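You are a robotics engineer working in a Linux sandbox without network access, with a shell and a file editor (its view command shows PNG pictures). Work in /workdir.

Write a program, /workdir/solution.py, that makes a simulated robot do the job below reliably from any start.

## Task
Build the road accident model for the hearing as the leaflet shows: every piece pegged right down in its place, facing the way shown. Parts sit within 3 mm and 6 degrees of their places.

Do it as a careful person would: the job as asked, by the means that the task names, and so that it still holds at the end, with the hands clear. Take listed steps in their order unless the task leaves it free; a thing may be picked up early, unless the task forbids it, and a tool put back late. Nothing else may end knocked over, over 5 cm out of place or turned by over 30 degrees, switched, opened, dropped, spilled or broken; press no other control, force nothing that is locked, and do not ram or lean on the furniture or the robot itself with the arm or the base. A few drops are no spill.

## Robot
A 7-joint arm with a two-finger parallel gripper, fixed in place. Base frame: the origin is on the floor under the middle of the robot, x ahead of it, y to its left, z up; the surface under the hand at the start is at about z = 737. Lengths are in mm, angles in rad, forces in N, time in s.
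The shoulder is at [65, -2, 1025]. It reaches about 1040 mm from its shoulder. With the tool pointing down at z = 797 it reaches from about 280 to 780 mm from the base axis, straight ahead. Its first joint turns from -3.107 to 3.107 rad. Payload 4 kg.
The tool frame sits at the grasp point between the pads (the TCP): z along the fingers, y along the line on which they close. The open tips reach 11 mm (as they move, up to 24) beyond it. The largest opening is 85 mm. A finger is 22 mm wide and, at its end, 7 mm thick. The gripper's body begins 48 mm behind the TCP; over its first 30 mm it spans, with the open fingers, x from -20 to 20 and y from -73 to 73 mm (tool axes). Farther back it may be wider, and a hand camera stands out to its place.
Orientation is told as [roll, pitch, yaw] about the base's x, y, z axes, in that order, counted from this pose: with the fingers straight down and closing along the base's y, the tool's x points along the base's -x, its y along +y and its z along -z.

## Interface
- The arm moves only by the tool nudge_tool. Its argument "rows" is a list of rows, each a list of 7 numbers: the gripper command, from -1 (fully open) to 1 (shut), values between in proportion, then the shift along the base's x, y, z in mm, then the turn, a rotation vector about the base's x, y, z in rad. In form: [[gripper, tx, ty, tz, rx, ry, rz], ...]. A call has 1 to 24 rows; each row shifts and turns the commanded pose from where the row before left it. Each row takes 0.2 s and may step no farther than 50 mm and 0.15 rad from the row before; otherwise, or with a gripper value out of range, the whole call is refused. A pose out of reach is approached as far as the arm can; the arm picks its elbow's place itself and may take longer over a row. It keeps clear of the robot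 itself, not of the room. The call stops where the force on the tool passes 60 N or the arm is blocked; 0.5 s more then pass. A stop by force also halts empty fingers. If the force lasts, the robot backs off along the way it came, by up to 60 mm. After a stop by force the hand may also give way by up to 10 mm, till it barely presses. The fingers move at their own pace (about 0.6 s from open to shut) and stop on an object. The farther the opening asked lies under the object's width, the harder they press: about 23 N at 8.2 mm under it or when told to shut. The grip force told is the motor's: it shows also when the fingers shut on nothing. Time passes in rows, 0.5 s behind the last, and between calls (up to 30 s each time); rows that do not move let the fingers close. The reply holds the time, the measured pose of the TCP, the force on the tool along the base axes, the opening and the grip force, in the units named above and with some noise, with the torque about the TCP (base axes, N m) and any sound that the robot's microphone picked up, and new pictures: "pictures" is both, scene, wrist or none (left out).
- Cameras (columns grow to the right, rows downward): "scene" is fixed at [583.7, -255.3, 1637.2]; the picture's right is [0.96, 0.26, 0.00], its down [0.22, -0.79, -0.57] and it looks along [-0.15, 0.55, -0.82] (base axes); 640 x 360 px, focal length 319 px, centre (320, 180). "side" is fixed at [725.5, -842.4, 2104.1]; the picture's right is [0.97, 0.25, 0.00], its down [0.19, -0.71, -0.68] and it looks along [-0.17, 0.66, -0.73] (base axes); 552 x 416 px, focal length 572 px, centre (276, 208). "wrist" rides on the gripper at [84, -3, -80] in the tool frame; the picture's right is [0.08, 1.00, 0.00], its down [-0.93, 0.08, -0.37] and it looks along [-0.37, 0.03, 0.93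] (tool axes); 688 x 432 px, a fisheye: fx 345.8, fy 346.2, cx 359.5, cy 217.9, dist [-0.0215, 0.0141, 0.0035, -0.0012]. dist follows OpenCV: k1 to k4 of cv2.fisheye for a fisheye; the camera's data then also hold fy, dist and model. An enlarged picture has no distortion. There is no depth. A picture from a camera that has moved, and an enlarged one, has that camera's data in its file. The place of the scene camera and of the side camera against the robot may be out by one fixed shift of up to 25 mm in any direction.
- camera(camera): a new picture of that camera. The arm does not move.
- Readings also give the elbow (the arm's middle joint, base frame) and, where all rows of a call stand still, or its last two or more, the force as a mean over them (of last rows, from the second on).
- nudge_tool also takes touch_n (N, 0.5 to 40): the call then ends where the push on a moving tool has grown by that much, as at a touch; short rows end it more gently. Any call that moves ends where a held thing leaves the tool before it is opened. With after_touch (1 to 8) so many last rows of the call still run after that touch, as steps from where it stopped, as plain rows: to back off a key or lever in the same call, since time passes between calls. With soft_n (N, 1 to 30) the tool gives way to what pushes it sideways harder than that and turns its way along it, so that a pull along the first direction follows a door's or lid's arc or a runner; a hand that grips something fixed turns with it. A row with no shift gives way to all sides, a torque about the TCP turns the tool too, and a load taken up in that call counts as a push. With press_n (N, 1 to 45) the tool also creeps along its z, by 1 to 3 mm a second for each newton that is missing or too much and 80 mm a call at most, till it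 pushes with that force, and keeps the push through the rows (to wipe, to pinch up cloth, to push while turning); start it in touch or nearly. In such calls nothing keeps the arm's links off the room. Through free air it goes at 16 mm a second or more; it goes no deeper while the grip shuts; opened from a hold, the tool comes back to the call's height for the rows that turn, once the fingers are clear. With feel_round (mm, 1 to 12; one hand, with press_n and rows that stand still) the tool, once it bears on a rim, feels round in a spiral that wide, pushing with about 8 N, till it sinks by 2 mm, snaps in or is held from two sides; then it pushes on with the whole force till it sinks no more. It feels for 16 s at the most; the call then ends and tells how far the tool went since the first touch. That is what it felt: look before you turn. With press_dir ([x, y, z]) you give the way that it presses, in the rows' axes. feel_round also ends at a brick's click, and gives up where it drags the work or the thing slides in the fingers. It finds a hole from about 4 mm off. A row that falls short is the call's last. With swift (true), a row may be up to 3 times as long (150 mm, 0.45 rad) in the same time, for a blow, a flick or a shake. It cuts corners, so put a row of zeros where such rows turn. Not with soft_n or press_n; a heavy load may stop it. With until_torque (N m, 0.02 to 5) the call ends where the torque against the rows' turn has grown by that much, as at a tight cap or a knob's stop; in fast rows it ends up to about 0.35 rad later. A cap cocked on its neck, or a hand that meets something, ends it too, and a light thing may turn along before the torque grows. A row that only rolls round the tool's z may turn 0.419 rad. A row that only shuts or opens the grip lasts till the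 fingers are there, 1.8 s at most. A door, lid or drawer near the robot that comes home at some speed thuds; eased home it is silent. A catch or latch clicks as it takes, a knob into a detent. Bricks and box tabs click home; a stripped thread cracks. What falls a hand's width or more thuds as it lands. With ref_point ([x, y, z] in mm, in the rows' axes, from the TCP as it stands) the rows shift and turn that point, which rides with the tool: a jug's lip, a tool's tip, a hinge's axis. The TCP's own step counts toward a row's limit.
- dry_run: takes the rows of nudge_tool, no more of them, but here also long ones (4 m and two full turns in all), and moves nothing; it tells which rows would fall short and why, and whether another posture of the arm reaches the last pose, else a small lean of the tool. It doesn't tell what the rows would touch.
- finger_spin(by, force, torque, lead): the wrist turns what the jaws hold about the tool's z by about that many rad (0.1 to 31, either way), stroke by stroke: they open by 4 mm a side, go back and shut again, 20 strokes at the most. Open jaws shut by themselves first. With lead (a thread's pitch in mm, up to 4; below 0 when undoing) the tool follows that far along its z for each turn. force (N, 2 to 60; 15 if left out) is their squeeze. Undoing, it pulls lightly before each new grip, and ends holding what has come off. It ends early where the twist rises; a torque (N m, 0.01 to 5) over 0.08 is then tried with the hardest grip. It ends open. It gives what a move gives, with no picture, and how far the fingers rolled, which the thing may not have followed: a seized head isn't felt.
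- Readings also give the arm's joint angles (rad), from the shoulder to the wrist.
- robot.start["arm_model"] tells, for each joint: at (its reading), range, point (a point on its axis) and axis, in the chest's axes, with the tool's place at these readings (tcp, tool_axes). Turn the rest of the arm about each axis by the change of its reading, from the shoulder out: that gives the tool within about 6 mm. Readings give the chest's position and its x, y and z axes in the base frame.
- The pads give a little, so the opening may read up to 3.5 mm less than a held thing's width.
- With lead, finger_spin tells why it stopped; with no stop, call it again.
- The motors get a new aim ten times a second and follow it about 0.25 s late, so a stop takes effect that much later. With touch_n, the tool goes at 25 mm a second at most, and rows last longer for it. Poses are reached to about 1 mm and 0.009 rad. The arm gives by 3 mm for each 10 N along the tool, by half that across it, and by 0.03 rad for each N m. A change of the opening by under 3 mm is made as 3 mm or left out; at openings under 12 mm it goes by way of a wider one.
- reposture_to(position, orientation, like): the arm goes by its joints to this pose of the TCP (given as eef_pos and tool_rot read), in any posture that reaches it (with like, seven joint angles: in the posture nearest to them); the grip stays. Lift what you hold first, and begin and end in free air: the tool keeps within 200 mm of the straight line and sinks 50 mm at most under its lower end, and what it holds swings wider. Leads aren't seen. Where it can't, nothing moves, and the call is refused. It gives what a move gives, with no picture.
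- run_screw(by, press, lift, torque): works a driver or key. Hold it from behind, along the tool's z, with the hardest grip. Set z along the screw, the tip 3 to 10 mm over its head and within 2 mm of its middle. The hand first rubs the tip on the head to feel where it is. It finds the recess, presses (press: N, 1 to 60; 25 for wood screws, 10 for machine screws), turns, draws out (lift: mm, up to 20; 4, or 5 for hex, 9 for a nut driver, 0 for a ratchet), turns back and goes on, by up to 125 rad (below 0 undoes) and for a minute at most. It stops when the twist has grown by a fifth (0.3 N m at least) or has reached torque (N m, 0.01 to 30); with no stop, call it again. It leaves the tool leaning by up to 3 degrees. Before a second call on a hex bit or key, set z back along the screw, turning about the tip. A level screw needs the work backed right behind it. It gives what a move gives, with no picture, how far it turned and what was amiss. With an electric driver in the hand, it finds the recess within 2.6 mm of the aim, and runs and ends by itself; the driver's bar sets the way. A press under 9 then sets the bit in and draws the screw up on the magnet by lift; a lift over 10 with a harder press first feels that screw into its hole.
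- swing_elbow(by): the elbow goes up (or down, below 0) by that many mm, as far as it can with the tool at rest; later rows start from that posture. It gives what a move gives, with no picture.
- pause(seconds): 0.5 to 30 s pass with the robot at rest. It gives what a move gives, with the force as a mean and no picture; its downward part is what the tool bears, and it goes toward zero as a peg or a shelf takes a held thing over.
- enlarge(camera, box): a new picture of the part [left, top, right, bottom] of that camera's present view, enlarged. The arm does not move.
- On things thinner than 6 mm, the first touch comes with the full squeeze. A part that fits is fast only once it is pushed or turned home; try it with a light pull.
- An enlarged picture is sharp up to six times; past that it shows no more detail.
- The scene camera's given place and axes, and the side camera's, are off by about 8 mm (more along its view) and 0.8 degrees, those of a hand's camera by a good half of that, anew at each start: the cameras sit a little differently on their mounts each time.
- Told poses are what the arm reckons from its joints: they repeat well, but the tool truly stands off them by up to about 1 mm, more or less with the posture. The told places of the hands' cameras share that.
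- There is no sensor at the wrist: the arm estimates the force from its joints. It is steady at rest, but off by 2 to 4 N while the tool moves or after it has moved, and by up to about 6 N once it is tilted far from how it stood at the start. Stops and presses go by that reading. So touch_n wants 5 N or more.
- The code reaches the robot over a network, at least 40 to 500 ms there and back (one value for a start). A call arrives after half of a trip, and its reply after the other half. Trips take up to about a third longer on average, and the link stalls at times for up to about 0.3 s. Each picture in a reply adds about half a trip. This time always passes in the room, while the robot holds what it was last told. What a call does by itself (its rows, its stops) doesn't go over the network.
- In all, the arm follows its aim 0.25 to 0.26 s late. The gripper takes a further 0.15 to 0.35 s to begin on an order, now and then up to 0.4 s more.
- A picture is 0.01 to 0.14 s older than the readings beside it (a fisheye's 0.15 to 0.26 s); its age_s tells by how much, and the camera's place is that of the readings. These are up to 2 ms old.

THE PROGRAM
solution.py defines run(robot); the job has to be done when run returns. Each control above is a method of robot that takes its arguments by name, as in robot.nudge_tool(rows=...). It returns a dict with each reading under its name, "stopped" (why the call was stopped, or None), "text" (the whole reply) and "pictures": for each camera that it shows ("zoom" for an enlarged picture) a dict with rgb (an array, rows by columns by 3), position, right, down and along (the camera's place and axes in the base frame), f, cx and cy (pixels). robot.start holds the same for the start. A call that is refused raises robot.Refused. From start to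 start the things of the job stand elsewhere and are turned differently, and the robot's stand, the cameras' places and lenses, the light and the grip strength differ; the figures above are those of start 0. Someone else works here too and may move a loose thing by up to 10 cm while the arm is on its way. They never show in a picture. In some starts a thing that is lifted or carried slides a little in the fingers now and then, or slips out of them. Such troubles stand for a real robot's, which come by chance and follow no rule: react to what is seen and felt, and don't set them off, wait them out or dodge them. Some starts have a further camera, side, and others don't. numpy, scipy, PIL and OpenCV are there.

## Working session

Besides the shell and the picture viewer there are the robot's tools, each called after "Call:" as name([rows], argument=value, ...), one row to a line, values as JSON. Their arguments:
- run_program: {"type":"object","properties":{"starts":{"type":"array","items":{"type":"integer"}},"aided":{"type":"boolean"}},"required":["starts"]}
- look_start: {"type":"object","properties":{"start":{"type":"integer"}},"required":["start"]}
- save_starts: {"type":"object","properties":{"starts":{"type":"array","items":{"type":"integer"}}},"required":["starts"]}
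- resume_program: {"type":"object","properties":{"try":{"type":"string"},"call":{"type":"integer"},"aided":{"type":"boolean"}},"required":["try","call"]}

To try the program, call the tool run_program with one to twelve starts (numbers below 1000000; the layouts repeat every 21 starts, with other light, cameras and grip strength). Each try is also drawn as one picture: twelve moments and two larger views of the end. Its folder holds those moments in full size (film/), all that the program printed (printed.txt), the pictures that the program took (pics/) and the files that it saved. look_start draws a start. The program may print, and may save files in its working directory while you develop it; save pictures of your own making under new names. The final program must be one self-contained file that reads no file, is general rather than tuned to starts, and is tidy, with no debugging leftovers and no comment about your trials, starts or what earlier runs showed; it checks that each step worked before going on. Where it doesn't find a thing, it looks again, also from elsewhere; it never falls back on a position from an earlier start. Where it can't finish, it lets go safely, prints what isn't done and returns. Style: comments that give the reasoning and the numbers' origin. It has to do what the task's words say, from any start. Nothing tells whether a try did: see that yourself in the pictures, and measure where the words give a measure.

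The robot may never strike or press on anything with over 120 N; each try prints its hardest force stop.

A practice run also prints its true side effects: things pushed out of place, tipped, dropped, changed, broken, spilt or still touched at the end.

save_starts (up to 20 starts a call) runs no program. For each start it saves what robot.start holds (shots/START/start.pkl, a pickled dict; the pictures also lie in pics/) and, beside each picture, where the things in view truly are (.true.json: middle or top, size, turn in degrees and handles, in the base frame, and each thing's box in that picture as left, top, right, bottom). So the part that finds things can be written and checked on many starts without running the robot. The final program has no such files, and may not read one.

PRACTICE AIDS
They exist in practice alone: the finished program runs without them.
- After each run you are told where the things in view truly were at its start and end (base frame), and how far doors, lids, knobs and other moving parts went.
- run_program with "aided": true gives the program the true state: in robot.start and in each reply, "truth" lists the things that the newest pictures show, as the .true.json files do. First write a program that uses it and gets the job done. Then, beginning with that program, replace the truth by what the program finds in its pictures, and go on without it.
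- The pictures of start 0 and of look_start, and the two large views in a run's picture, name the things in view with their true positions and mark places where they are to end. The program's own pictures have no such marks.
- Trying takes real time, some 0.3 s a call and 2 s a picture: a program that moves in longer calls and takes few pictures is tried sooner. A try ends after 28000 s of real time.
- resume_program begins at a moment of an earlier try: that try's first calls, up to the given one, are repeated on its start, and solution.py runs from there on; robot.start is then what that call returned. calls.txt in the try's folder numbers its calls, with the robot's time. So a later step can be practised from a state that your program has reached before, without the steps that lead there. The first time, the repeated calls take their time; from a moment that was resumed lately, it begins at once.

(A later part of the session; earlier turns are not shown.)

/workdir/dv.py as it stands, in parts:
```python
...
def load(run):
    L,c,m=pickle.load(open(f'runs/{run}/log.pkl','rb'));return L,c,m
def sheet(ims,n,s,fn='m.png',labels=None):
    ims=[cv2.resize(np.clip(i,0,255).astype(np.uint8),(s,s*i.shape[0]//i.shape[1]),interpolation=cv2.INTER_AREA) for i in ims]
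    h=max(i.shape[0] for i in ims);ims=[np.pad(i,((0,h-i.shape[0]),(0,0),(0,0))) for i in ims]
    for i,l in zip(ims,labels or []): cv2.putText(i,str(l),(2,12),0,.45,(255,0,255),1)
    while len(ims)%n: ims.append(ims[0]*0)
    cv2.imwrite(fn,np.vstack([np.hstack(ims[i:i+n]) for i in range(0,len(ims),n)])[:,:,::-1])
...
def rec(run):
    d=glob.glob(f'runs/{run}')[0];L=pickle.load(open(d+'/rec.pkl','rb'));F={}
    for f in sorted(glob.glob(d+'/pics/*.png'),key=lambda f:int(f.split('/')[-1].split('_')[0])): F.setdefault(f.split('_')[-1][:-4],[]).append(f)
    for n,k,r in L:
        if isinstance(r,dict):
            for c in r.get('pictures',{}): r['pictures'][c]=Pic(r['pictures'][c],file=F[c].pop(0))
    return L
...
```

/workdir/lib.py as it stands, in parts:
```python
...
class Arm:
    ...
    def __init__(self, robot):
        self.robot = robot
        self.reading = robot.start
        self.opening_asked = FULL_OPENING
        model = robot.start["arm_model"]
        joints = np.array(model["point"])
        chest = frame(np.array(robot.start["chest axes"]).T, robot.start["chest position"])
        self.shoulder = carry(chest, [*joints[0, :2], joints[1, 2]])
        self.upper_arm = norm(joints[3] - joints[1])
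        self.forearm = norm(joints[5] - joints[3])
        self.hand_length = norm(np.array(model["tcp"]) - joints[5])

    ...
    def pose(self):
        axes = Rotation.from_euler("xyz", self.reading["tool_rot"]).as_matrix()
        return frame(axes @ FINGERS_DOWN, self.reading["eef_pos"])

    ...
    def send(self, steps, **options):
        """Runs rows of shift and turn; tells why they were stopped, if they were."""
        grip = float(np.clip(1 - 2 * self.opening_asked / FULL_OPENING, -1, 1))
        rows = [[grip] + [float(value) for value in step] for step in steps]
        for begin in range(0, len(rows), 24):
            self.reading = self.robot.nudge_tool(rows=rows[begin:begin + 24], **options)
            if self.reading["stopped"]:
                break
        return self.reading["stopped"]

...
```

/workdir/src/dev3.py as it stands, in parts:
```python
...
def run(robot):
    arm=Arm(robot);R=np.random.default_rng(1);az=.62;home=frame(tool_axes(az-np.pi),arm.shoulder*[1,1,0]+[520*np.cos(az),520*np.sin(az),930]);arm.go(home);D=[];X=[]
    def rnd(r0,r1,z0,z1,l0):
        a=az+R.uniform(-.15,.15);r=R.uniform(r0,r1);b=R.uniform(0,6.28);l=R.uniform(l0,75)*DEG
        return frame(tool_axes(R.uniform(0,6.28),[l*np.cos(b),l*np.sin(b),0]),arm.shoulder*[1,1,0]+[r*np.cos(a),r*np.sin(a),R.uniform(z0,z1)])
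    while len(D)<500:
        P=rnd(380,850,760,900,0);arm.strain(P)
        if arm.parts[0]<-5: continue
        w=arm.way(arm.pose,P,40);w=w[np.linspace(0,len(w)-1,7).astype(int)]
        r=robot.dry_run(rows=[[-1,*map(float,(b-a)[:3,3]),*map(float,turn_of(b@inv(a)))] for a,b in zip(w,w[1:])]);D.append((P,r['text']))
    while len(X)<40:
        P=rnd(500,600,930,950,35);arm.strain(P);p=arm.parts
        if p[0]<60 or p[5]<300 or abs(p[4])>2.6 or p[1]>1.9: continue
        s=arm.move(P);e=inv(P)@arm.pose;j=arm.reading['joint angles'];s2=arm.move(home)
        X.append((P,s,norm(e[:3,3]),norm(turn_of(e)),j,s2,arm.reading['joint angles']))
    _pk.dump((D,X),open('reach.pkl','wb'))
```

Call:
run_program(starts=[100,101,102,103,104,105], aided=true)

```text
start 100: the program ran to its end; ended at 1767 s after 796 calls; force stops 0; side effects: none; picture: runs/012_start100/film.png
truly, at the start (base frame, mm): junction board middle [565.0, 323.0, 749.0], turned -55.0 degrees; blue model car middle [217.0, 447.0, 767.0], turned 124.0 degrees; model van middle [283.0, 492.0, 774.0], turned 124.0 degrees; model hedge middle [349.0, 537.0, 771.0], turned 124.0 degrees; model shop middle [413.0, 580.0, 779.0], turned -56.0 degrees; model traffic light middle [215.0, 557.0, 790.0], turned 125.0 degrees; model street lamp middle [274.0, 597.0, 805.0], turned -56.0 degrees; model tree middle [347.0, 647.0, 794.0], turned 95.0 degrees; yellow model car middle [684.0, 56.0, 767.0], turned -55.0 degrees; red model car middle [619.0, 10.0, 767.0], turned -55.0 degrees; model bus shelter middle [750.0, 102.0, 776.0], turned 125.0 degrees; model house middle [815.0, 149.0, 786.0], turned 125.0 degrees; model traffic light middle [721.0, -31.0, 790.0], turned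 78.0 degrees; model tree middle [787.0, 16.0, 794.0], turned 158.0 degrees; peg board middle [299.0, 540.0, 749.0], turned -56.0 degrees; leaflet middle [748.0, 591.0, 872.0], turned -49.0 degrees
truly, at the end (base frame, mm): junction board middle [566.0, 325.0, 749.0], turned -55.0 degrees; blue model car middle [609.0, 325.0, 767.0], turned -128.0 degrees; model van middle [505.0, 441.0, 774.0], turned 125.0 degrees; model hedge middle [605.0, 444.0, 771.0], turned -145.0 degrees; model shop middle [732.0, 262.0, 779.0], turned -55.0 degrees; model traffic light middle [581.0, 399.0, 790.0], turned -56.0 degrees; model street lamp middle [467.0, 322.0, 805.0], turned 123.0 degrees; model tree middle [567.0, 122.0, 794.0], turned 54.0 degrees; yellow model car middle [652.0, 221.0, 767.0], turned 125.0 degrees; red model car middle [521.0, 312.0, 767.0], turned -45.0 degrees; model bus shelter middle [395.0, 371.0, 776.0], turned 124.0 degrees; model house middle [567.0, 502.0, 786.0], turned -55.0 degrees; model traffic light middle [658.0, 288.0, 790.0], turned -53.0 degrees; model tree middle [533.0, 171.0, 794.0], turned 94.0 degrees; leaflet middle [748.0, 591.0, 872.0], turned -49.0 degrees; peg board middle [735.0, 55.0, 749.0], turned -55.0 degrees
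yellow car: practice drop
hedge: practice drop
shop: practice drop
traffic light: practice drop
street lamp: practice drop
street lamp: it is not between the pads
street lamp: it is not between the pads
bus shelter: practice drop
tree: practice drop
The model is built.
cpu 335 calls 797

start 101: the program ran to its end; ended at 2986 s after 1078 calls; force stops 0; side effects: cm lamp on the floor; picture: runs/012_start101/film.png
truly, at the start (base frame, mm): junction board middle [507.0, 313.0, 759.0], turned -54.0 degrees; blue model car middle [627.0, 55.0, 777.0], turned 130.0 degrees; model van middle [236.0, 541.0, 784.0], turned 134.0 degrees; model hedge middle [293.0, 596.0, 781.0], turned -46.0 degrees; model shop middle [349.0, 649.0, 789.0], turned -46.0 degrees; model traffic light middle [157.0, 593.0, 800.0], turned -134.0 degrees; model street lamp middle [209.0, 642.0, 815.0], turned -46.0 degrees; model tree middle [273.0, 704.0, 804.0], turned 132.0 degrees; yellow model car middle [178.0, 485.0, 777.0], turned 133.0 degrees; red model car middle [688.0, 106.0, 777.0], turned 130.0 degrees; model bus shelter middle [749.0, 158.0, 786.0], turned 130.0 degrees; model house middle [810.0, 210.0, 796.0], turned 130.0 degrees; model traffic light middle [732.0, 23.0, 800.0], turned -10.0 degrees; model tree middle [793.0, 75.0, 804.0], turned 107.0 degrees; peg board middle [244.0, 590.0, 759.0], turned -46.0 degrees
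truly, at the end (base frame, mm): junction board middle [507.0, 314.0, 759.0], turned -54.0 degrees; blue model car middle [551.0, 316.0, 777.0], turned -126.0 degrees; model van middle [444.0, 428.0, 784.0], turned 126.0 degrees; model hedge middle [544.0, 434.0, 781.0], turned 36.0 degrees; model shop middle [675.0, 256.0, 789.0], turned -54.0 degrees; model traffic light middle [601.0, 279.0, 800.0], turned -54.0 degrees; model street lamp middle [294.0, 130.0, 17.0], turned 11.0 degrees; model tree middle [514.0, 111.0, 804.0], turned -36.0 degrees; yellow model car middle [597.0, 212.0, 777.0], turned 126.0 degrees; red model car middle [463.0, 300.0, 777.0], turned -44.0 degrees; model bus shelter middle [336.0, 356.0, 786.0], turned 126.0 degrees; model house middle [505.0, 491.0, 796.0], turned -54.0 degrees; model traffic light middle [521.0, 388.0, 800.0], turned -54.0 degrees; model tree middle [479.0, 160.0, 804.0], turned 75.0 degrees; peg board middle [244.0, 590.0, 759.0], turned -46.0 degrees; leaflet middle [723.0, 595.0, 883.0], turned -51.0 degrees
red car: practice drop
van: practice drop
hedge: practice drop
hedge: the fingers cannot get at it
traffic light: practice drop
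traffic light: stopped in row 3: the force on the tool changed by as much as was asked; the commanded pose now lies on the row's line, as far along as the tool got
traffic light: stopped in row 2: the force on the tool changed by as much as was asked; the commanded pose now lies on the row's line, as far along as the tool got
traffic light: stopped in row 3: the force on the tool changed by as much as was asked; the commanded pose now lies on the row's line, as far along as the tool got
traffic light: stopped in row 4: the force on the tool changed by as much as was asked; the commanded pose now lies on the row's line, as far along as the tool got
traffic light: practice drop
street lamp: the fingers cannot get at it
tree: practice drop
tree: practice drop
street lamp: the fingers cannot get at it
street lamp: the fingers cannot get at it
Not in place: street lamp.
cpu 861 calls 1079

start 102: the program ran to its end; ended at 1322 s after 763 calls; force stops 0; side effects: none; picture: runs/012_start102/film.png
truly, at the start (base frame, mm): junction board middle [432.0, 357.0, 751.0], turned -35.0 degrees; blue model car middle [612.0, 139.0, 770.0], turned -34.0 degrees; model van middle [161.0, 564.0, 777.0], turned 131.0 degrees; model hedge middle [222.0, 617.0, 773.0], turned 131.0 degrees; model shop middle [279.0, 667.0, 781.0], turned -49.0 degrees; model traffic light middle [86.0, 620.0, 793.0], turned 96.0 degrees; model street lamp middle [139.0, 667.0, 808.0], turned -49.0 degrees; model tree middle [206.0, 725.0, 796.0], turned -78.0 degrees; yellow model car middle [101.0, 511.0, 770.0], turned -50.0 degrees; red model car middle [658.0, 204.0, 770.0], turned 145.0 degrees; model bus shelter middle [704.0, 269.0, 779.0], turned 145.0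 degrees; model house middle [750.0, 335.0, 788.0], turned -34.0 degrees; model traffic light middle [721.0, 135.0, 793.0], turned 53.0 degrees; model tree middle [768.0, 200.0, 796.0], turned 109.0 degrees; peg board middle [705.0, 219.0, 751.0], turned -35.0 degrees; leaflet middle [610.0, 682.0, 875.0], turned -30.0 degrees
truly, at the end (base frame, mm): junction board middle [432.0, 357.0, 751.0], turned -35.0 degrees; blue model car middle [472.0, 373.0, 770.0], turned -107.0 degrees; model van middle [334.0, 445.0, 777.0], turned 145.0 degrees; model hedge middle [426.0, 483.0, 773.0], turned -124.0 degrees; model shop middle [610.0, 357.0, 781.0], turned -34.0 degrees; model traffic light middle [86.0, 620.0, 793.0], turned 96.0 degrees; model street lamp middle [139.0, 667.0, 808.0], turned -49.0 degrees; model tree middle [206.0, 726.0, 796.0], turned -78.0 degrees; yellow model car middle [550.0, 290.0, 770.0], turned 145.0 degrees; red model car middle [394.0, 330.0, 770.0], turned -25.0 degrees; model bus shelter middle [704.0, 269.0, 779.0], turned 145.0 degrees; model house middle [371.0, 524.0, 788.0], turned -35.0 degrees; model traffic light middle [420.0, 432.0, 793.0], turned -31.0 degrees; model tree middle [768.0, 200.0, 796.0], turned 109.0 degrees; peg board middle [705.0, 219.0, 751.0], turned -35.0 degrees
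the arm fell short of its goal
street lamp: the arm fell short of its goal
street lamp: the arm fell short of its goal
street lamp: the arm fell short of its goal
street lamp: the arm fell short of its goal
street lamp: the arm fell short of its goal
street lamp: the arm fell short of its goal
street lamp: the arm fell short of its goal
street lamp: the arm fell short of its goal
street lamp: the arm fell short of its goal
street lamp: the arm fell short of its goal
bus shelter: the arm fell short of its goal
bus shelter: the arm fell short of its goal
bus shelter: the arm fell short of its goal
bus shelter: the arm fell short of its goal
bus shelter: the arm fell short of its goal
bus shelter: the arm fell short of its goal
bus shelter: the arm fell short of its goal
bus shelter: the arm fell short of its goal
bus shelter: the arm fell short of its goal
bus shelter: the arm fell short of its goal
bus shelter: the arm fell short of its goal
bus shelter: the arm fell short of its goal
bus shelter: the arm fell short of its goal
bus shelter: the arm fell short of its goal
bus shelter: the arm fell short of its goal
bus shelter: the arm fell short of its goal
tree: the arm fell short of its goal
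tree: the arm fell short of its goal
tree: the arm fell short of its goal
tree: the arm fell short of its goal
tree: the arm fell short of its goal
tree: the arm fell short of its goal
tree: the arm fell short of its goal
tree: the arm fell short of its goal
tree: the arm fell short of its goal
tree: the arm fell short of its goal
tree: the arm fell short of its goal
tree: the arm fell short of its goal
tree: the arm fell short of its goal
tree: the arm fell short of its goal
tree: the arm fell short of its goal
tree: the arm fell short of its goal
tree: the arm fell short of its goal
tree: the arm fell short of its goal
tree: the arm fell short of its goal
tree: the arm fell short of its goal
tree: the arm fell short of its goal
tree: the arm fell short of its goal
tree: the arm fell short of its goal
tree: the arm fell short of its goal
tree: the arm fell short of its goal
tree: the arm fell short of its goal
tree: the arm fell short of its goal
tree: the arm fell short of its goal
tree: the arm fell short of its goal
tree: the arm fell short of its goal
tree: the arm fell short of its goal
tree: the arm fell short of its goal
Stopped: the arm fell short of its goal.
Not in place: traffic light, traffic light, street lamp, bus shelter, tree, tree.
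cpu 207 calls 764

start 103: the program ran to its end; ended at 2919 s after 1127 calls; force stops 0; side effects: none; picture: runs/012_start103/film.png
truly, at the start (base frame, mm): junction board middle [482.0, 329.0, 754.0], turned -51.0 degrees; blue model car middle [236.0, 475.0, 772.0], turned -48.0 degrees; model van middle [294.0, 530.0, 779.0], turned 133.0 degrees; model hedge middle [353.0, 585.0, 776.0], turned 133.0 degrees; model shop middle [408.0, 637.0, 784.0], turned -46.0 degrees; model traffic light middle [217.0, 583.0, 795.0], turned -103.0 degrees; model street lamp middle [269.0, 632.0, 810.0], turned -47.0 degrees; model tree middle [333.0, 693.0, 799.0], turned 86.0 degrees; yellow model car middle [717.0, 86.0, 772.0], turned -57.0 degrees; red model car middle [650.0, 42.0, 772.0], turned -57.0 degrees; model bus shelter middle [784.0, 129.0, 781.0], turned 123.0 degrees; model house middle [851.0, 173.0, 791.0], turned 123.0 degrees; model traffic light middle [750.0, -2.0, 795.0], turned 135.0 degrees; model tree middle [818.0, 41.0, 799.0], turned -27.0 degrees; peg board middle [303.0, 579.0, 754.0], turned -47.0 degrees
truly, at the end (base frame, mm): junction board middle [482.0, 329.0, 754.0], turned -51.0 degrees; blue model car middle [525.0, 334.0, 772.0], turned -123.0 degrees; model van middle [412.0, 440.0, 779.0], turned 129.0 degrees; model hedge middle [511.0, 451.0, 776.0], turned -141.0 degrees; model shop middle [653.0, 281.0, 784.0], turned -51.0 degrees; model traffic light middle [492.0, 404.0, 795.0], turned -51.0 degrees; model street lamp middle [313.0, 500.0, 769.0], turned -157.0 degrees; model tree middle [333.0, 693.0, 799.0], turned 86.0 degrees; yellow model car middle [577.0, 233.0, 772.0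], turned 130.0 degrees; red model car middle [650.0, 42.0, 772.0], turned -57.0 degrees; model bus shelter middle [300.0, 360.0, 776.0], turned 119.0 degrees; model house middle [468.0, 506.0, 791.0], turned -51.0 degrees; model traffic light middle [577.0, 300.0, 795.0], turned -51.0 degrees; model tree middle [817.0, 41.0, 799.0], turned -27.0 degrees; peg board middle [303.0, 579.0, 754.0], turned -47.0 degrees
n
red car: it is not where it was seen
red car: it is not where it was seen
red car: it is not where it was seen
red car: it is not where it was seen
red car: it is not where it was seen
red car: it is not where it was seen
red car: it is not where it was seen
red car: it is not where it was seen
yellow car: practice drop
van: practice drop
house: practice drop
traffic light: practice drop
traffic light: practice drop
street lamp: practice drop
street lamp: the fingers cannot get at it
bus shelter: the arm fell short of its goal
bus shelter: the arm fell short of its goal
bus shelter: the arm fell short of its goal
bus shelter: the arm fell short of its goal
bus shelter: the arm fell short of its goal
bus shelter: the arm fell short of its goal
bus shelter: the arm fell short of its goal
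bus shelter: the arm fell short of its goal
bus shelter: the arm fell short of its goal
bus shelter: the arm fell short of its goal
bus shelter: the arm fell short of its goal
bus shelter: the arm fell short of its goal
bus shelter: the arm fell short of its goal
bus shelter: the arm fell short of its goal
bus shelter: the arm fell short of its goal
bus shelter: the arm fell short of its goal
tree: the arm fell short of its goal
tree: the arm fell short of its goal
tree: the arm fell short of its goal
tree: the arm fell short of its goal
tree: the arm fell short of its goal
tree: the arm fell short of its goal
tree: the arm fell short of its goal
tree: the arm fell short of its goal
tree: the arm fell short of its goal
tree: the arm fell short of its goal
tree: the arm fell short of its goal
tree: the arm fell short of its goal
tree: the arm fell short of its goal
tree: the arm fell short of its goal
tree: the arm fell short of its goal
tree: the arm fell short of its goal
tree: the arm fell short of its goal
tree: the arm fell short of its goal
tree: the arm fell short of its goal
tree: the arm fell short of its goal
tree: the arm fell short of its goal
tree: the arm fell short of its goal
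tree: the arm fell short of its goal
tree: the arm fell short of its goal
tree: the arm fell short of its goal
tree: the arm fell short of its goal
tree: the arm fell short of its goal
tree: the arm fell short of its goal
tree: the arm fell short of its goal
tree: the arm fell short of its goal
tree: the arm fell short of its goal
tree: the arm fell short of its goal
Stopped: the arm fell short of its goal.
Not in place: red car, street lamp, bus shelter, tree, tree.
cpu 655 calls 1128

start 104: the program ran to its end; ended at 3629 s after 1607 calls; force stops 0; side effects: none; picture: runs/012_start104/film.png
truly, at the start (base frame, mm): junction board middle [490.0, 364.0, 759.0], turned -47.0 degrees; blue model car middle [636.0, 78.0, 777.0], turned 132.0 degrees; model van middle [219.0, 499.0, 784.0], turned 136.0 degrees; model hedge middle [275.0, 557.0, 781.0], turned 136.0 degrees; model shop middle [327.0, 612.0, 789.0], turned -44.0 degrees; model traffic light middle [139.0, 547.0, 800.0], turned -26.0 degrees; model street lamp middle [188.0, 599.0, 815.0], turned -44.0 degrees; model tree middle [249.0, 663.0, 804.0], turned 102.0 degrees; yellow model car middle [696.0, 131.0, 777.0], turned 132.0 degrees; red model car middle [164.0, 441.0, 777.0], turned -43.0 degrees; model bus shelter middle [756.0, 185.0, 786.0], turned 132.0 degrees; model house middle [815.0, 238.0, 796.0], turned 132.0 degrees; model traffic light middle [742.0, 49.0, 800.0], turned -52.0 degrees; model tree middle [802.0, 103.0, 804.0], turned 171.0 degrees; peg board middle [225.0, 548.0, 759.0], turned -44.0 degrees
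truly, at the end (base frame, mm): junction board middle [490.0, 364.0, 759.0], turned -47.0 degrees; blue model car middle [533.0, 371.0, 777.0], turned -119.0 degrees; model van middle [239.0, 483.0, 787.0], turned 104.0 degrees; model hedge middle [512.0, 487.0, 781.0], turned 43.0 degrees; model shop middle [664.0, 326.0, 789.0], turned -47.0 degrees; model traffic light middle [139.0, 547.0, 800.0], turned -26.0 degrees; model street lamp middle [188.0, 599.0, 815.0], turned -44.0 degrees; model tree middle [249.0, 663.0, 804.0], turned 102.0 degrees; yellow model car middle [696.0, 131.0, 777.0], turned 132.0 degrees; red model car middle [448.0, 345.0, 777.0], turned -37.0 degrees; model bus shelter middle [756.0, 185.0, 786.0], turned 132.0 degrees; model house middle [815.0, 238.0, 796.0], turned 132.0 degrees; model traffic light middle [742.0, 50.0, 800.0], turned -52.0 degrees; model tree middle [802.0, 103.0, 804.0], turned 171.0 degrees; leaflet middle [680.0, 630.0, 882.0], turned -50.0 degrees; peg board middle [746.0, 136.0, 759.0], turned -48.0 degrees
goal
street lamp: the arm fell short of its goal
street lamp: the arm fell short of its goal
street lamp: the arm fell short of its goal
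street lamp: the arm fell short of its goal
street lamp: the arm fell short of its goal
street lamp: the arm fell short of its goal
street lamp: the arm fell short of its goal
street lamp: the arm fell short of its goal
street lamp: the arm fell short of its goal
street lamp: the arm fell short of its goal
bus shelter: the arm fell short of its goal
bus shelter: the arm fell short of its goal
bus shelter: the arm fell short of its goal
bus shelter: the arm fell short of its goal
bus shelter: the arm fell short of its goal
bus shelter: the arm fell short of its goal
bus shelter: the arm fell short of its goal
bus shelter: the arm fell short of its goal
bus shelter: the arm fell short of its goal
bus shelter: the arm fell short of its goal
bus shelter: the arm fell short of its goal
bus shelter: the arm fell short of its goal
bus shelter: the arm fell short of its goal
bus shelter: the arm fell short of its goal
bus shelter: the arm fell short of its goal
bus shelter: the arm fell short of its goal
tree: the arm fell short of its goal
tree: the arm fell short of its goal
tree: the arm fell short of its goal
tree: the arm fell short of its goal
tree: the arm fell short of its goal
tree: the arm fell short of its goal
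tree: the arm fell short of its goal
tree: the arm fell short of its goal
tree: the arm fell short of its goal
tree: the arm fell short of its goal
tree: the arm fell short of its goal
tree: the arm fell short of its goal
tree: the arm fell short of its goal
tree: the arm fell short of its goal
tree: the arm fell short of its goal
tree: the arm fell short of its goal
tree: the arm fell short of its goal
tree: the arm fell short of its goal
tree: the arm fell short of its goal
tree: the arm fell short of its goal
tree: the arm fell short of its goal
tree: the arm fell short of its goal
tree: the arm fell short of its goal
tree: the arm fell short of its goal
tree: the arm fell short of its goal
tree: the arm fell short of its goal
tree: the arm fell short of its goal
tree: the arm fell short of its goal
tree: the arm fell short of its goal
tree: the arm fell short of its goal
tree: the arm fell short of its goal
tree: the arm fell short of its goal
Stopped: the arm fell short of its goal.
Not in place: yellow car, van, house, traffic light, traffic light, street lamp, bus shelter, tree, tree.
cpu 1020 calls 1608

start 105: the program ran to its end; ended at 1671 s after 791 calls; force stops 0; side effects: none; picture: runs/012_start105/film.png
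truly, at the start (base frame, mm): junction board middle [492.0, 319.0, 753.0], turned -46.0 degrees; blue model car middle [665.0, 15.0, 772.0], turned -47.0 degrees; model van middle [273.0, 528.0, 779.0], turned 150.0 degrees; model hedge middle [314.0, 597.0, 775.0], turned 150.0 degrees; model shop middle [352.0, 663.0, 783.0], turned -30.0 degrees; model traffic light middle [184.0, 557.0, 795.0], turned -166.0 degrees; model street lamp middle [220.0, 618.0, 810.0], turned -28.0 degrees; model tree middle [265.0, 695.0, 798.0], turned -60.0 degrees; yellow model car middle [606.0, -39.0, 772.0], turned 132.0 degrees; red model car middle [233.0, 459.0, 772.0], turned -31.0 degrees; model bus shelter middle [724.0, 68.0, 781.0], turned 132.0 degrees; model house middle [783.0, 122.0, 790.0], turned 132.0 degrees; model traffic light middle [712.0, -67.0, 795.0], turned 17.0 degrees; model tree middle [771.0, -13.0, 798.0], turned -162.0 degrees; peg board middle [715.0, 19.0, 753.0], turned -48.0 degrees
truly, at the end (base frame, mm): junction board middle [492.0, 319.0, 753.0], turned -46.0 degrees; blue model car middle [534.0, 327.0, 772.0], turned -118.0 degrees; model van middle [413.0, 424.0, 779.0], turned 134.0 degrees; model hedge middle [511.0, 444.0, 775.0], turned -136.0 degrees; model shop middle [666.0, 285.0, 783.0], turned -46.0 degrees; model traffic light middle [495.0, 395.0, 795.0], turned -45.0 degrees; model street lamp middle [394.0, 301.0, 810.0], turned 134.0 degrees; model tree middle [265.0, 695.0, 798.0], turned -60.0 degrees; yellow model car middle [594.0, 231.0, 772.0], turned 134.0 degrees; red model car middle [450.0, 300.0, 772.0], turned -36.0 degrees; model bus shelter middle [559.0, 199.0, 776.0], turned -46.0 degrees; model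 house middle [464.0, 495.0, 790.0], turned -46.0 degrees; model traffic light middle [589.0, 298.0, 795.0], turned -46.0 degrees; model tree middle [771.0, -13.0, 798.0], turned -162.0 degrees; peg board middle [268.0, 578.0, 753.0], turned -30.0 degrees
red car: practice drop
hedge: practice drop
shop: practice drop
house: practice drop
traffic light: practice drop
traffic light: practice drop
bus shelter: practice drop
bus shelter: the arm fell short of its goal
bus shelter: the arm fell short of its goal
bus shelter: the arm fell short of its goal
bus shelter: the arm fell short of its goal
bus shelter: the arm fell short of its goal
bus shelter: the arm fell short of its goal
bus shelter: the arm fell short of its goal
bus shelter: the arm fell short of its goal
bus shelter: the arm fell short of its goal
bus shelter: the arm fell short of its goal
bus shelter: the arm fell short of its goal
bus shelter: the arm fell short of its goal
bus shelter: the arm fell short of its goal
bus shelter: the arm fell short of its goal
bus shelter: the arm fell short of its goal
tree: the arm fell short of its goal
tree: the arm fell short of its goal
tree: the arm fell short of its goal
tree: the arm fell short of its goal
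tree: the arm fell short of its goal
tree: the arm fell short of its goal
tree: the arm fell short of its goal
tree: the arm fell short of its goal
tree: the arm fell short of its goal
tree: the arm fell short of its goal
tree: the arm fell short of its goal
tree: the arm fell short of its goal
tree: the arm fell short of its goal
tree: the arm fell short of its goal
tree: the arm fell short of its goal
tree: the arm fell short of its goal
tree: the arm fell short of its goal
tree: the arm fell short of its goal
tree: the arm fell short of its goal
tree: the arm fell short of its goal
tree: the arm fell short of its goal
tree: the arm fell short of its goal
tree: the arm fell short of its goal
tree: the arm fell short of its goal
tree: the arm fell short of its goal
tree: the arm fell short of its goal
tree: the arm fell short of its goal
tree: the arm fell short of its goal
tree: the arm fell short of its goal
tree: the arm fell short of its goal
tree: the arm fell short of its goal
tree: the arm fell short of its goal
Stopped: the arm fell short of its goal.
Not in place: bus shelter, tree, tree.
cpu 273 calls 792
```

```bash
cd /workdir; sed -n '11,15p' mon.txt; cat > t11.py <<'E'
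from dv import *
for s in (102,103,104,105):
    L=pickle.load(open(f'runs/012_start{s}/rec.pkl','rb'));T=open(f'runs/012_start{s}/trace.txt').read().split('\n')
    k=[i for i,l in enumerate(T) if 'fell short' in l][0];print(s,*[l[:120] for l in T[k-3:k+1]],sep='\n  ');i=int(T[k].split()[0])
    for j in range(i-9,i+1):
        if L[j][0]=='nudge_tool': r=L[j][2];print('   ',j,len(L[j][1]['rows']),np.round(r['eef_pos']),np.array(r['tool_rot']),np.array(r['joint angles']),np.round(r['elbow']))
    print(L[i][2]['text'][:330].replace('\n',' | '))
print(L[0][2]['arm_model']['range'])
E
python t11.py
```

```text
02:38:04
  RSS %CPU COMMAND
102
  366 DROP traffic light
  369 !! peg_in practice drop
  370 grip 0.0 F[1.2 0.2 1.6]
  380 !! hunt the arm fell short of its goal
    371 5 [420. 432. 911.] [ 0.    0.   -2.16] [ 1.33  0.84  0.93  1.29  2.48 -1.32 -2.58] [ 143.  305. 1302.]
    372 7 [420. 432. 952.] [ 0.    0.   -2.17] [ 1.33  0.8   0.95  1.22  2.51 -1.41 -2.61] [ 141.  295. 1314.]
    373 1 [420. 432. 952.] [ 0.    0.   -2.16] [ 1.33  0.8   0.95  1.22  2.51 -1.41 -2.61] [ 141.  295. 1314.]
    374 18 [369. 455. 993.] [ 0.    0.   -0.07] [ 1.25  0.64  0.54  1.18  2.82 -1.4  -0.82] [ 147.  240. 1359.]
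    376 18 [470. 460. 995.] [ 0.    0.01 -2.27] [ 1.18  0.9   0.99  0.85  2.42 -1.65 -2.76] [ 195.  305. 1281.]
    378 18 [455. 437. 994.] [-0.    0.01 -2.87] [ 1.31  1.22  1.94  1.02  1.7  -2.05 -3.06] [ 177.  380. 1163.]
    379 14 [454. 436. 994.] [-0.    0.01 -2.87] [ 1.31  1.22  1.94  1.02  1.7  -2.05 -3.06] [ 175.  381. 1163.]
    380 14 [454. 435. 994.] [-0.    0.01 -2.88] [ 1.31  1.22  1.94  1.03  1.7  -2.05 -3.06] [ 175.  381. 1163.]
time_s: 931.8 | eef_pos: [453.7, 434.9, 994.0] | tool_rot: [-0.004, 0.009, -2.876] | contact_force: [0.7, 0.5, 0.0] | moment: [-0.01, 0.23, 0.0] | opening: 85.1 | finger_force: 0.0 | joint angles: [1.312, 1.222, 1.937, 1.028, 1.7, -2.046, -3.065] | elbow: [174.9, 380.8, 1162.8] | out of reach, approached as far as the arm can: row 1 (row 1: joint
103
  920 look_in_hand 0.84/0.62 slid [-0.1 -0.2  0.2] -0.0 at [ 0.6 -0.5 14.7][0.1 0.1 0.2]
  923 look_in_hand 0.86/0.63 slid [ 0.2 -0.2  0.1] 0.2 at [-0.4 -0.2 -5.1][-0.  -0.   0.1]
  926 confirm False 0.37 [ 0.1  0.1 -0.2][-0.   0.   0.1]
  934 !! examine the arm fell short of its goal
    925 6 [287. 345. 860.] [-0.01  0.58 -2.46] [ 1.71  0.43  0.69  2.46  0.17 -0.2  -0.62] [  42.  179. 1405.]
    927 3 [288. 345. 912.] [-0.01  0.58 -2.46] [ 0.78  0.24 -0.47  2.36 -1.64 -0.38  1.23] [ 135.   65. 1434.]
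    928 20 [322. 333. 918.] [ 0.01 -0.1   1.91] [ 0.29  0.51 -0.78  1.81 -2.81 -0.92  0.72] [ 253.   51. 1395.]
    930 20 [323. 390. 921.] [ 0.   -0.1  -2.18] [ 0.37  0.9  -1.22  1.48 -2.35 -1.43  2.47] [ 368.  108. 1291.]
    932 20 [298. 373. 919.] [-0.   -0.05 -1.06] [ 0.41  1.43 -2.03  1.67 -1.78 -2.05  3.06] [ 448.  150. 1091.]
    933 11 [297. 373. 920.] [ 0.   -0.05 -1.06] [ 0.41  1.42 -2.02  1.68 -1.78 -2.05  3.06] [ 447.  151. 1093.]
    934 11 [297. 373. 920.] [ 0.   -0.05 -1.06] [ 0.41  1.42 -2.02  1.68 -1.78 -2.05  3.06] [ 447.  151. 1092.]
time_s: 2707.4 | eef_pos: [296.7, 372.8, 919.5] | tool_rot: [0.004, -0.049, -1.061] | contact_force: [0.7, 0.0, 0.5] | moment: [0.19, 0.28, 0.07] | opening: 78.4 | finger_force: 0.1 | joint angles: [0.407, 1.424, -2.025, 1.676, -1.784, -2.049, 3.06] | elbow: [446.9, 151.1, 1091.9] | out of reach, approached as far as the arm can: row 1 (row 1: jo
104
  1148 look_in_hand 0.85/0.57 slid [-0. -0. -0.] 0.0 at [-0.1  0.1 -0.4][ 0.2 -0.2 -0.2]
  1151 confirm True 0.84 [-0.6 -0.2 -0.2][-0.1  0.1 -0.3]
  1151 plan_pick == house w49.6/62 lean 42>42 skew 0 to [-145.  102.] 
  1154 !! pick the arm fell short of its goal
    1146 1 [666. 329. 824.] [-0.   -0.   -2.39] [ 0.25  1.41 -1.49  0.61 -1.74 -1.66  3.04] [ 464.   92. 1100.]
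    1147 9 [667. 328. 808.] [-0.   -0.   -2.39] [ 0.24  1.43 -1.48  0.63 -1.73 -1.64  3.02] [ 466.   88. 1092.]
    1149 5 [666. 328. 808.] [-0.   -0.   -2.39] [ 0.24  1.43 -1.48  0.64 -1.73 -1.64  3.02] [ 466.   88. 1092.]
    1150 7 [666. 329. 848.] [-0.   -0.   -2.39] [ 0.27  1.37 -1.49  0.57 -1.75 -1.7   3.05] [ 460.   97. 1114.]
    1152 3 [666. 327. 869.] [-0.  -0.  -2.4] [ 0.28  1.39 -1.7   0.55 -1.56 -1.79  3.05] [ 461.  100. 1105.]
    1153 2 [665. 328. 876.] [-0.  -0.  -2.4] [ 0.28  1.38 -1.69  0.54 -1.57 -1.8   3.05] [ 459.  103. 1110.]
    1154 2 [665. 327. 883.] [-0.  -0.  -2.4] [ 0.29  1.37 -1.69  0.52 -1.57 -1.8   3.06] [ 458.  104. 1114.]
time_s: 3241.8 | eef_pos: [665.0, 327.1, 883.3] | tool_rot: [-0.002, -0.002, -2.398] | contact_force: [0.9, -0.9, -0.5] | moment: [-0.1, 0.22, -0.06] | opening: 85.1 | finger_force: 0.1 | joint angles: [0.286, 1.372, -1.693, 0.524, -1.569, -1.805, 3.063] | elbow: [458.1, 104.1, 1114.0] | out of reach, approached as far as the arm can: row 1 (row 
105
  587 send stopped in row 7: the force on the tool changed by as much as was aske z824.0 o66.0 ['touch_n']
  589 look_in_hand 0.90/0.66 slid [-3.2  0.4  2.3] -1.3 at [-269.   -67.1    1.9][-6.   0.8 -0.5]
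  592 confirm False 0.40 [552. 190. 764.] yaw 134 u
  600 !! examine the arm fell short of its goal
    591 7 [516. 164. 849.] [ 0.01  0.65 -2.4 ] [ 0.04  0.53 -0.11  2.26  1.01 -0.36 -0.43] [ 271.    2. 1389.]
    593 3 [516. 163. 912.] [ 0.01  0.65 -2.39] [-0.21  0.39 -0.41  2.19  1.75 -0.21 -1.19] [ 213.  -39. 1415.]
    594 20 [549. 207. 934.] [ 0.   -0.25 -0.58] [ 1.04  0.65  0.87  1.55  2.8  -0.99 -0.74] [ 197.  220. 1356.]
    596 21 [567. 182. 935.] [ 0.   -0.25 -2.77] [ 0.78  1.03  1.2   1.02  2.34 -1.79 -2.62] [ 325.  249. 1237.]
    598 21 [555. 181. 934.] [ 0.02 -0.12  2.74] [ 0.89  1.29  1.87  1.28  1.8  -2.05 -3.06] [ 327.  306. 1137.]
    599 15 [554. 180. 934.] [ 0.01 -0.12  2.73] [ 0.89  1.28  1.87  1.3   1.8  -2.04 -3.06] [ 326.  306. 1138.]
    600 15 [553. 178. 934.] [ 0.01 -0.12  2.72] [ 0.89  1.28  1.87  1.31  1.8  -2.04 -3.06] [ 325.  307. 1138.]
time_s: 1471.8 | eef_pos: [552.6, 178.5, 933.5] | tool_rot: [0.011, -0.119, 2.716] | contact_force: [-1.3, 0.0, -0.3] | moment: [-0.19, -0.19, 0.03] | opening: 78.9 | finger_force: 0.2 | joint angles: [0.892, 1.285, 1.869, 1.306, 1.805, -2.042, -3.063] | elbow: [325.0, 306.9, 1137.9] | out of reach, approached as far as the arm can: row 1 (row 1:
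[[-3.05433, 3.05433], [-2.19911, 2.19911], [-3.05433, 3.05433], [0.03491, 2.53073], [-3.05433, 3.05433], [-2.04204, 2.04204], [-3.05433, 3.05433]]
```

```bash
cd /workdir && cat > tt.py <<'E'
import sys,re
run=sys.argv[1];a,b=(int(x) for x in (sys.argv[2:4] or (0,99999)));full=len(sys.argv)>4;last=None
for l in open(f'runs/{run}/trace.txt'):
    w=l.split();i=int(w[0])
    if not a<=i<=b: continue
    if not full and (w[1] in('grip','look_in_hand','calibrate') or w[1:3] in(['confirm','True'],['hunt','True']) or 'practice drop' in l or (w[1]=='send' and 'left' not in l)): continue
    l=re.sub(r'\s+',' ',l).replace('stopped in row','row').replace('the force on the tool changed by as much as was aske','touch').replace('plan_pick ','').replace('[ ','[').replace('. ',' ').replace('.]',']')
    print(l[:125])
E
python tt.py 012_start101 | head -70; echo; python tt.py 012_start103 0 130; echo;  python tt.py 012_start104 0 160;
```

```text
29 survey ['[507 313 768] yaw -54 ', '[737 110 768] yaw 130 ', '[242 590 767] yaw 134 '] missing [] 
29 == blue car w34/46 lean 0>0 skew 0 to [24 36] 
50 == red car w34/46 lean 0>0 skew 0 to [-15 -44] 
61 DROP red car 
80 examine red car 0.79 [479 285 777] yaw -30 up [-0 0 1] t58 
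80 == red car w34/46 lean 0>0 skew 0 to [-15 -44] 
101 == yellow car w34/46 lean 0>0 skew 0 to [135 12] 
124 == van w38/50 lean 0>0 skew 0 to [-130 16] 
135 DROP van 
154 examine van 0.80 [347 477 761] yaw 131 up [-0.07 0.01 1 ] t91 
154 == van w38/50 lean 4>0 skew 0 to [-130 16] 
176 == hedge w16/28 lean 0>0 skew 0 to [-76 100] 
187 DROP hedge 
206 examine hedge 0.85 [251 705 776] yaw 133 up [0 -1 -0.02] t109 
206 == hedge None 
206 plan_shove [19 -11 0] lean 20 
219 examine hedge 0.83 [261 699 775] yaw 141 up [-0 -1 -0.01] t112 
219 == hedge None 
219 !! plan_shove the fingers cannot get at it 
219 == shop w51/63 lean 6>6 skew 0 to [146 105] 
241 == house w49.6/62 lean 36>36 skew 0 to [-145 102] 
265 == traffic light w14.0/26 lean 0>0 skew 0 to [-52 55] 
277 DROP traffic light 
296 examine traffic light 0.45 None t156 
296 hunt False at [226 554 874] 
320 survey ['[507 314 768] yaw -54 ', '[736 111 768] yaw -50 ', '[244 590 768] yaw -46 '] missing ['traffic light'] 
332 examine traffic light 0.38 None t200 
332 hunt False at [732 24 800] 
356 survey ['[507 314 768] yaw -54 ', '[736 110 767] yaw -50 ', '[243 590 768] yaw 134 '] missing ['traffic light'] 
368 examine traffic light 0.38 None t246 
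368 hunt False at [755 186 767] 
374 hunt False at [903 -16 767] 
386 examine traffic light 0.39 None t287 
386 hunt False at [554 38 767] 
392 hunt False at [702 -164 767] 
404 examine traffic light 0.41 None t328 
404 hunt False at [608 387 768] 
416 examine traffic light 0.24 None t359 
416 hunt False at [406 240 768] 
428 examine traffic light 0.82 [283 547 780] yaw -115 up [-0.02 -0.94 -0.33] t375 
428 == traffic light w14.0/26 lean 0>0 skew 0 to [-52 55] 
449 == traffic light w14.0/26 lean 50>60 skew 4 to [83 55] 
456 !! pick row 3: touchd; the commanded pose now lies on the row's line, as far along as the tool got 
481 survey ['[507 314 768] yaw -54 ', '[736 110 768] yaw 130 ', '[243 590 768] yaw -46 '] missing ['traffic light'] 
493 examine traffic light 0.78 [283 547 779] yaw -116 up [-0.01 -0.95 -0.31] t407 
493 == traffic light w14.0/26 lean 48>60 skew 4 to [83 55] 
500 !! pick row 2: touchd; the commanded pose now lies on the row's line, as far along as the tool got 
525 survey ['[507 314 768] yaw -54 ', '[736 110 768] yaw -50 ', '[243 590 768] yaw -46 '] missing ['traffic light'] 
537 examine traffic light 0.46 None t447 
537 hunt False at [310 534 768] 
561 survey ['[507 314 768] yaw -54 ', '[736 110 768] yaw -50 ', '[244 590 768] yaw -46 '] missing ['traffic light'] 
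573 examine traffic light 0.82 [283 547 780] yaw -115 up [-0.02 -0.94 -0.33] t473 
573 == traffic light w14.0/26 lean 49>60 skew 4 to [83 55] 
579 !! pick row 3: touchd; the commanded pose now lies on the row's line, as far along as the tool got 
604 survey ['[507 314 768] yaw -54 ', '[736 110 768] yaw 130 ', '[243 590 768] yaw 134 '] missing ['traffic light'] 
616 examine traffic light 0.75 [283 548 778] yaw -115 up [-0.02 -0.95 -0.3 ] t501 
616 == traffic light w14.0/26 lean 48>60 skew 4 to [83 55] 
623 !! pick row 4: touchd; the commanded pose now lies on the row's line, as far along as the tool got 
648 survey ['[507 314 768] yaw -54 ', '[736 110 768] yaw -50 ', '[243 590 768] yaw -46 '] missing ['traffic light'] 
660 examine traffic light 0.46 None t545 
660 hunt False at [310 535 768] 
684 survey ['[507 314 768] yaw -54 ', '[736 111 768] yaw -50 ', '[243 589 767] yaw -46 '] missing ['traffic light'] 
696 examine traffic light 0.75 [283 547 778] yaw -115 up [-0.02 -0.95 -0.3 ] t574 
696 == traffic light w14.0/26 lean 6>10 skew 0 to [-287 -133] [0 -1 -0.03] 
707 DROP traffic light 
726 examine traffic light 0.78 [232 446 757] yaw -46 up [-1 0.02 -0.01] t591 
726 == traffic light w12.6/25 lean 31>60 skew 0 to [83 55] 
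748 == street lamp w12.0/24 lean 0>0 skew 0 to [-54 -92] 
772 confirm False 0.43 [0.3 0.1 -0.1][0 -0 -0] 
778 examine street lamp 0.27 None t616 

29 survey ['[481 329 763] yaw -51 ', '[766 82 762] yaw -57 ', '[301 578 763] yaw 133 '] missing [] 
29 == blue car w34/46 lean 0>1 skew 0 to [24 36] 
40 DROP blue car 
59 examine blue car 0.80 [524 334 762] yaw -123 up [0 0 1] t54 
59 == red car w34/46 lean 0>0 skew 0 to [-15 -44] 
62 confirm False 0.48 [649 44 762] yaw -57 u 
62 !! pick it is not where it was seen 
87 survey ['[481 329 763] yaw -51 ', '[766 83 763] yaw 123 ', '[302 578 763] yaw 133 '] missing [] 
87 == red car w34/46 lean 0>0 skew 0 to [-15 -44] 
90 confirm False 0.47 [649 44 762] yaw -57 u 
90 !! pick it is not where it was seen 
115 survey ['[481 329 763] yaw -51 ', '[766 83 763] yaw 123 ', '[302 578 762] yaw -47 '] missing [] 
115 == red car w34/46 lean 0>0 skew 0 to [-15 -44] 
118 confirm False 0.48 [649 44 763] yaw -57 u 
118 !! pick it is not where it was seen 

29 survey ['[490 363 769] yaw -46 ', '[753 144 769] yaw -48 ', '[227 547 769] yaw -43 '] missing [] 
29 == blue car w34/46 lean 0>0 skew 0 to [24 36] 
39 send row 10: the held thing left the tool; the commanded pose is z839.7 o0.0 [] 
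39 !! peg_in row 10: the held thing left the tool; the commanded pose is now the measured one 
55 examine blue car 0.78 [589 232 778] yaw -179 up [-0 0.54 0.84] t57 
55 == blue car w34/46 lean 29>0 skew 4 to [24 36] 
77 == red car w34/46 lean 0>0 skew 0 to [-15 -44] 
99 == yellow car w34/46 lean 0>0 skew 0 to [135 12] 
105 confirm False 0.44 [696 131 768] yaw 132 u 
105 !! pick it is not where it was seen 
130 survey ['[490 363 769] yaw -46 ', '[744 136 768] yaw 132 ', '[227 548 769] yaw -43 '] missing [] 
130 == yellow car w34/46 lean 0>0 skew 0 to [135 12] 
136 confirm False 0.45 [696 131 768] yaw 132 u 
136 !! pick it is not where it was seen 
```

```bash
cd /workdir && wc -l mc.txt; grep -c shove mc.txt; grep -E 'FAIL|LOOP|Error' mc.txt | cut -c1-150
```

```text
570 mc.txt
2
```

```bash
cd /workdir && python tt.py 012_start101 748 860 f | head -30; cat > sh.py <<'E'
from dv import *
ims=[];lab=[]
for a in sys.argv[2:]:
    run,ns=a.split(':');L=rec(run)
    for n in ns.split(','):
        n=int(n)
        while not L[n][2].get('pictures'): n-=1
        ims.append(list(L[n][2]['pictures'].values())[0]['rgb']);lab.append(f'{run[-3:]}:{n}')
k=int(sys.argv[1]);sheet(ims,k,1320//max(k,3),labels=lab)
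E
python sh.py 4 012_start103:62,926 012_start104:105 012_start105:589 012_start101:772,776,455 012_start105:592
```

```text
748 confirm True 0.74 [0.1 0.1 0.2][0 -0 2.8] 
748 == street lamp w12.0/24 lean 0>0 skew 0 to [-54 -92] 
752 confirm True 0.91 [215 648 768] yaw -47 u 
755 confirm True 0.92 [214 648 768] yaw -46 u 
757 grip 12.0 F[2.8 1.1 -1.1] 
762 look_in_hand 0.65/0.91 slid [-4.1 0.1 10.1] -8.7 at [-0.6 5.9 23.5][8.7 0.3 0.1] 
764 look_in_hand 0.78/0.87 slid [-2.9 -0.4 7.8] -0.2 at [-0.4 1.9 19.9][0.2 -0.3 -0 ] 
766 look_in_hand 0.80/0.85 slid [0.6 -0 -2.4] -0.8 at [0.5 -2 17.8][0.4 -0.4 -0 ] 
769 look_in_hand 0.86/0.82 slid [1.6 0.2 -5.3] -0.7 at [-0.6 -0.8 1.1][1.1 -0.3 -0 ] 
772 confirm False 0.43 [0.3 0.1 -0.1][0 -0 -0] 
778 examine street lamp 0.27 None t616 
790 examine street lamp 0.40 None t653 
790 hunt False at [383 345 769] 
814 survey ['[507 314 768] yaw -54 ', '[736 110 768] yaw 130 ', '[243 590 768] yaw -46 '] missing ['street lamp'] 
826 examine street lamp 0.39 None t700 
826 hunt False at [406 240 768] 
838 examine street lamp 0.42 None t735 
838 hunt False at [258 442 768] 
850 examine street lamp 0.53 [756 413 750] yaw 74 up [-0.51 -0.85 0.08] t770 
850 hunt True at [608 388 768] 
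850 == street lamp None 
850 !! plan_shove the fingers cannot get at it 
850 == bus shelter w66.0/78 lean 0>0 skew 0 to [-135 -114] 
852 confirm True 0.89 [749 159 767] yaw 130 u 
855 confirm True 0.84 [748 158 767] yaw 130 u 
857 grip 65.9 F[1.1 -0.4 0.7] 
```

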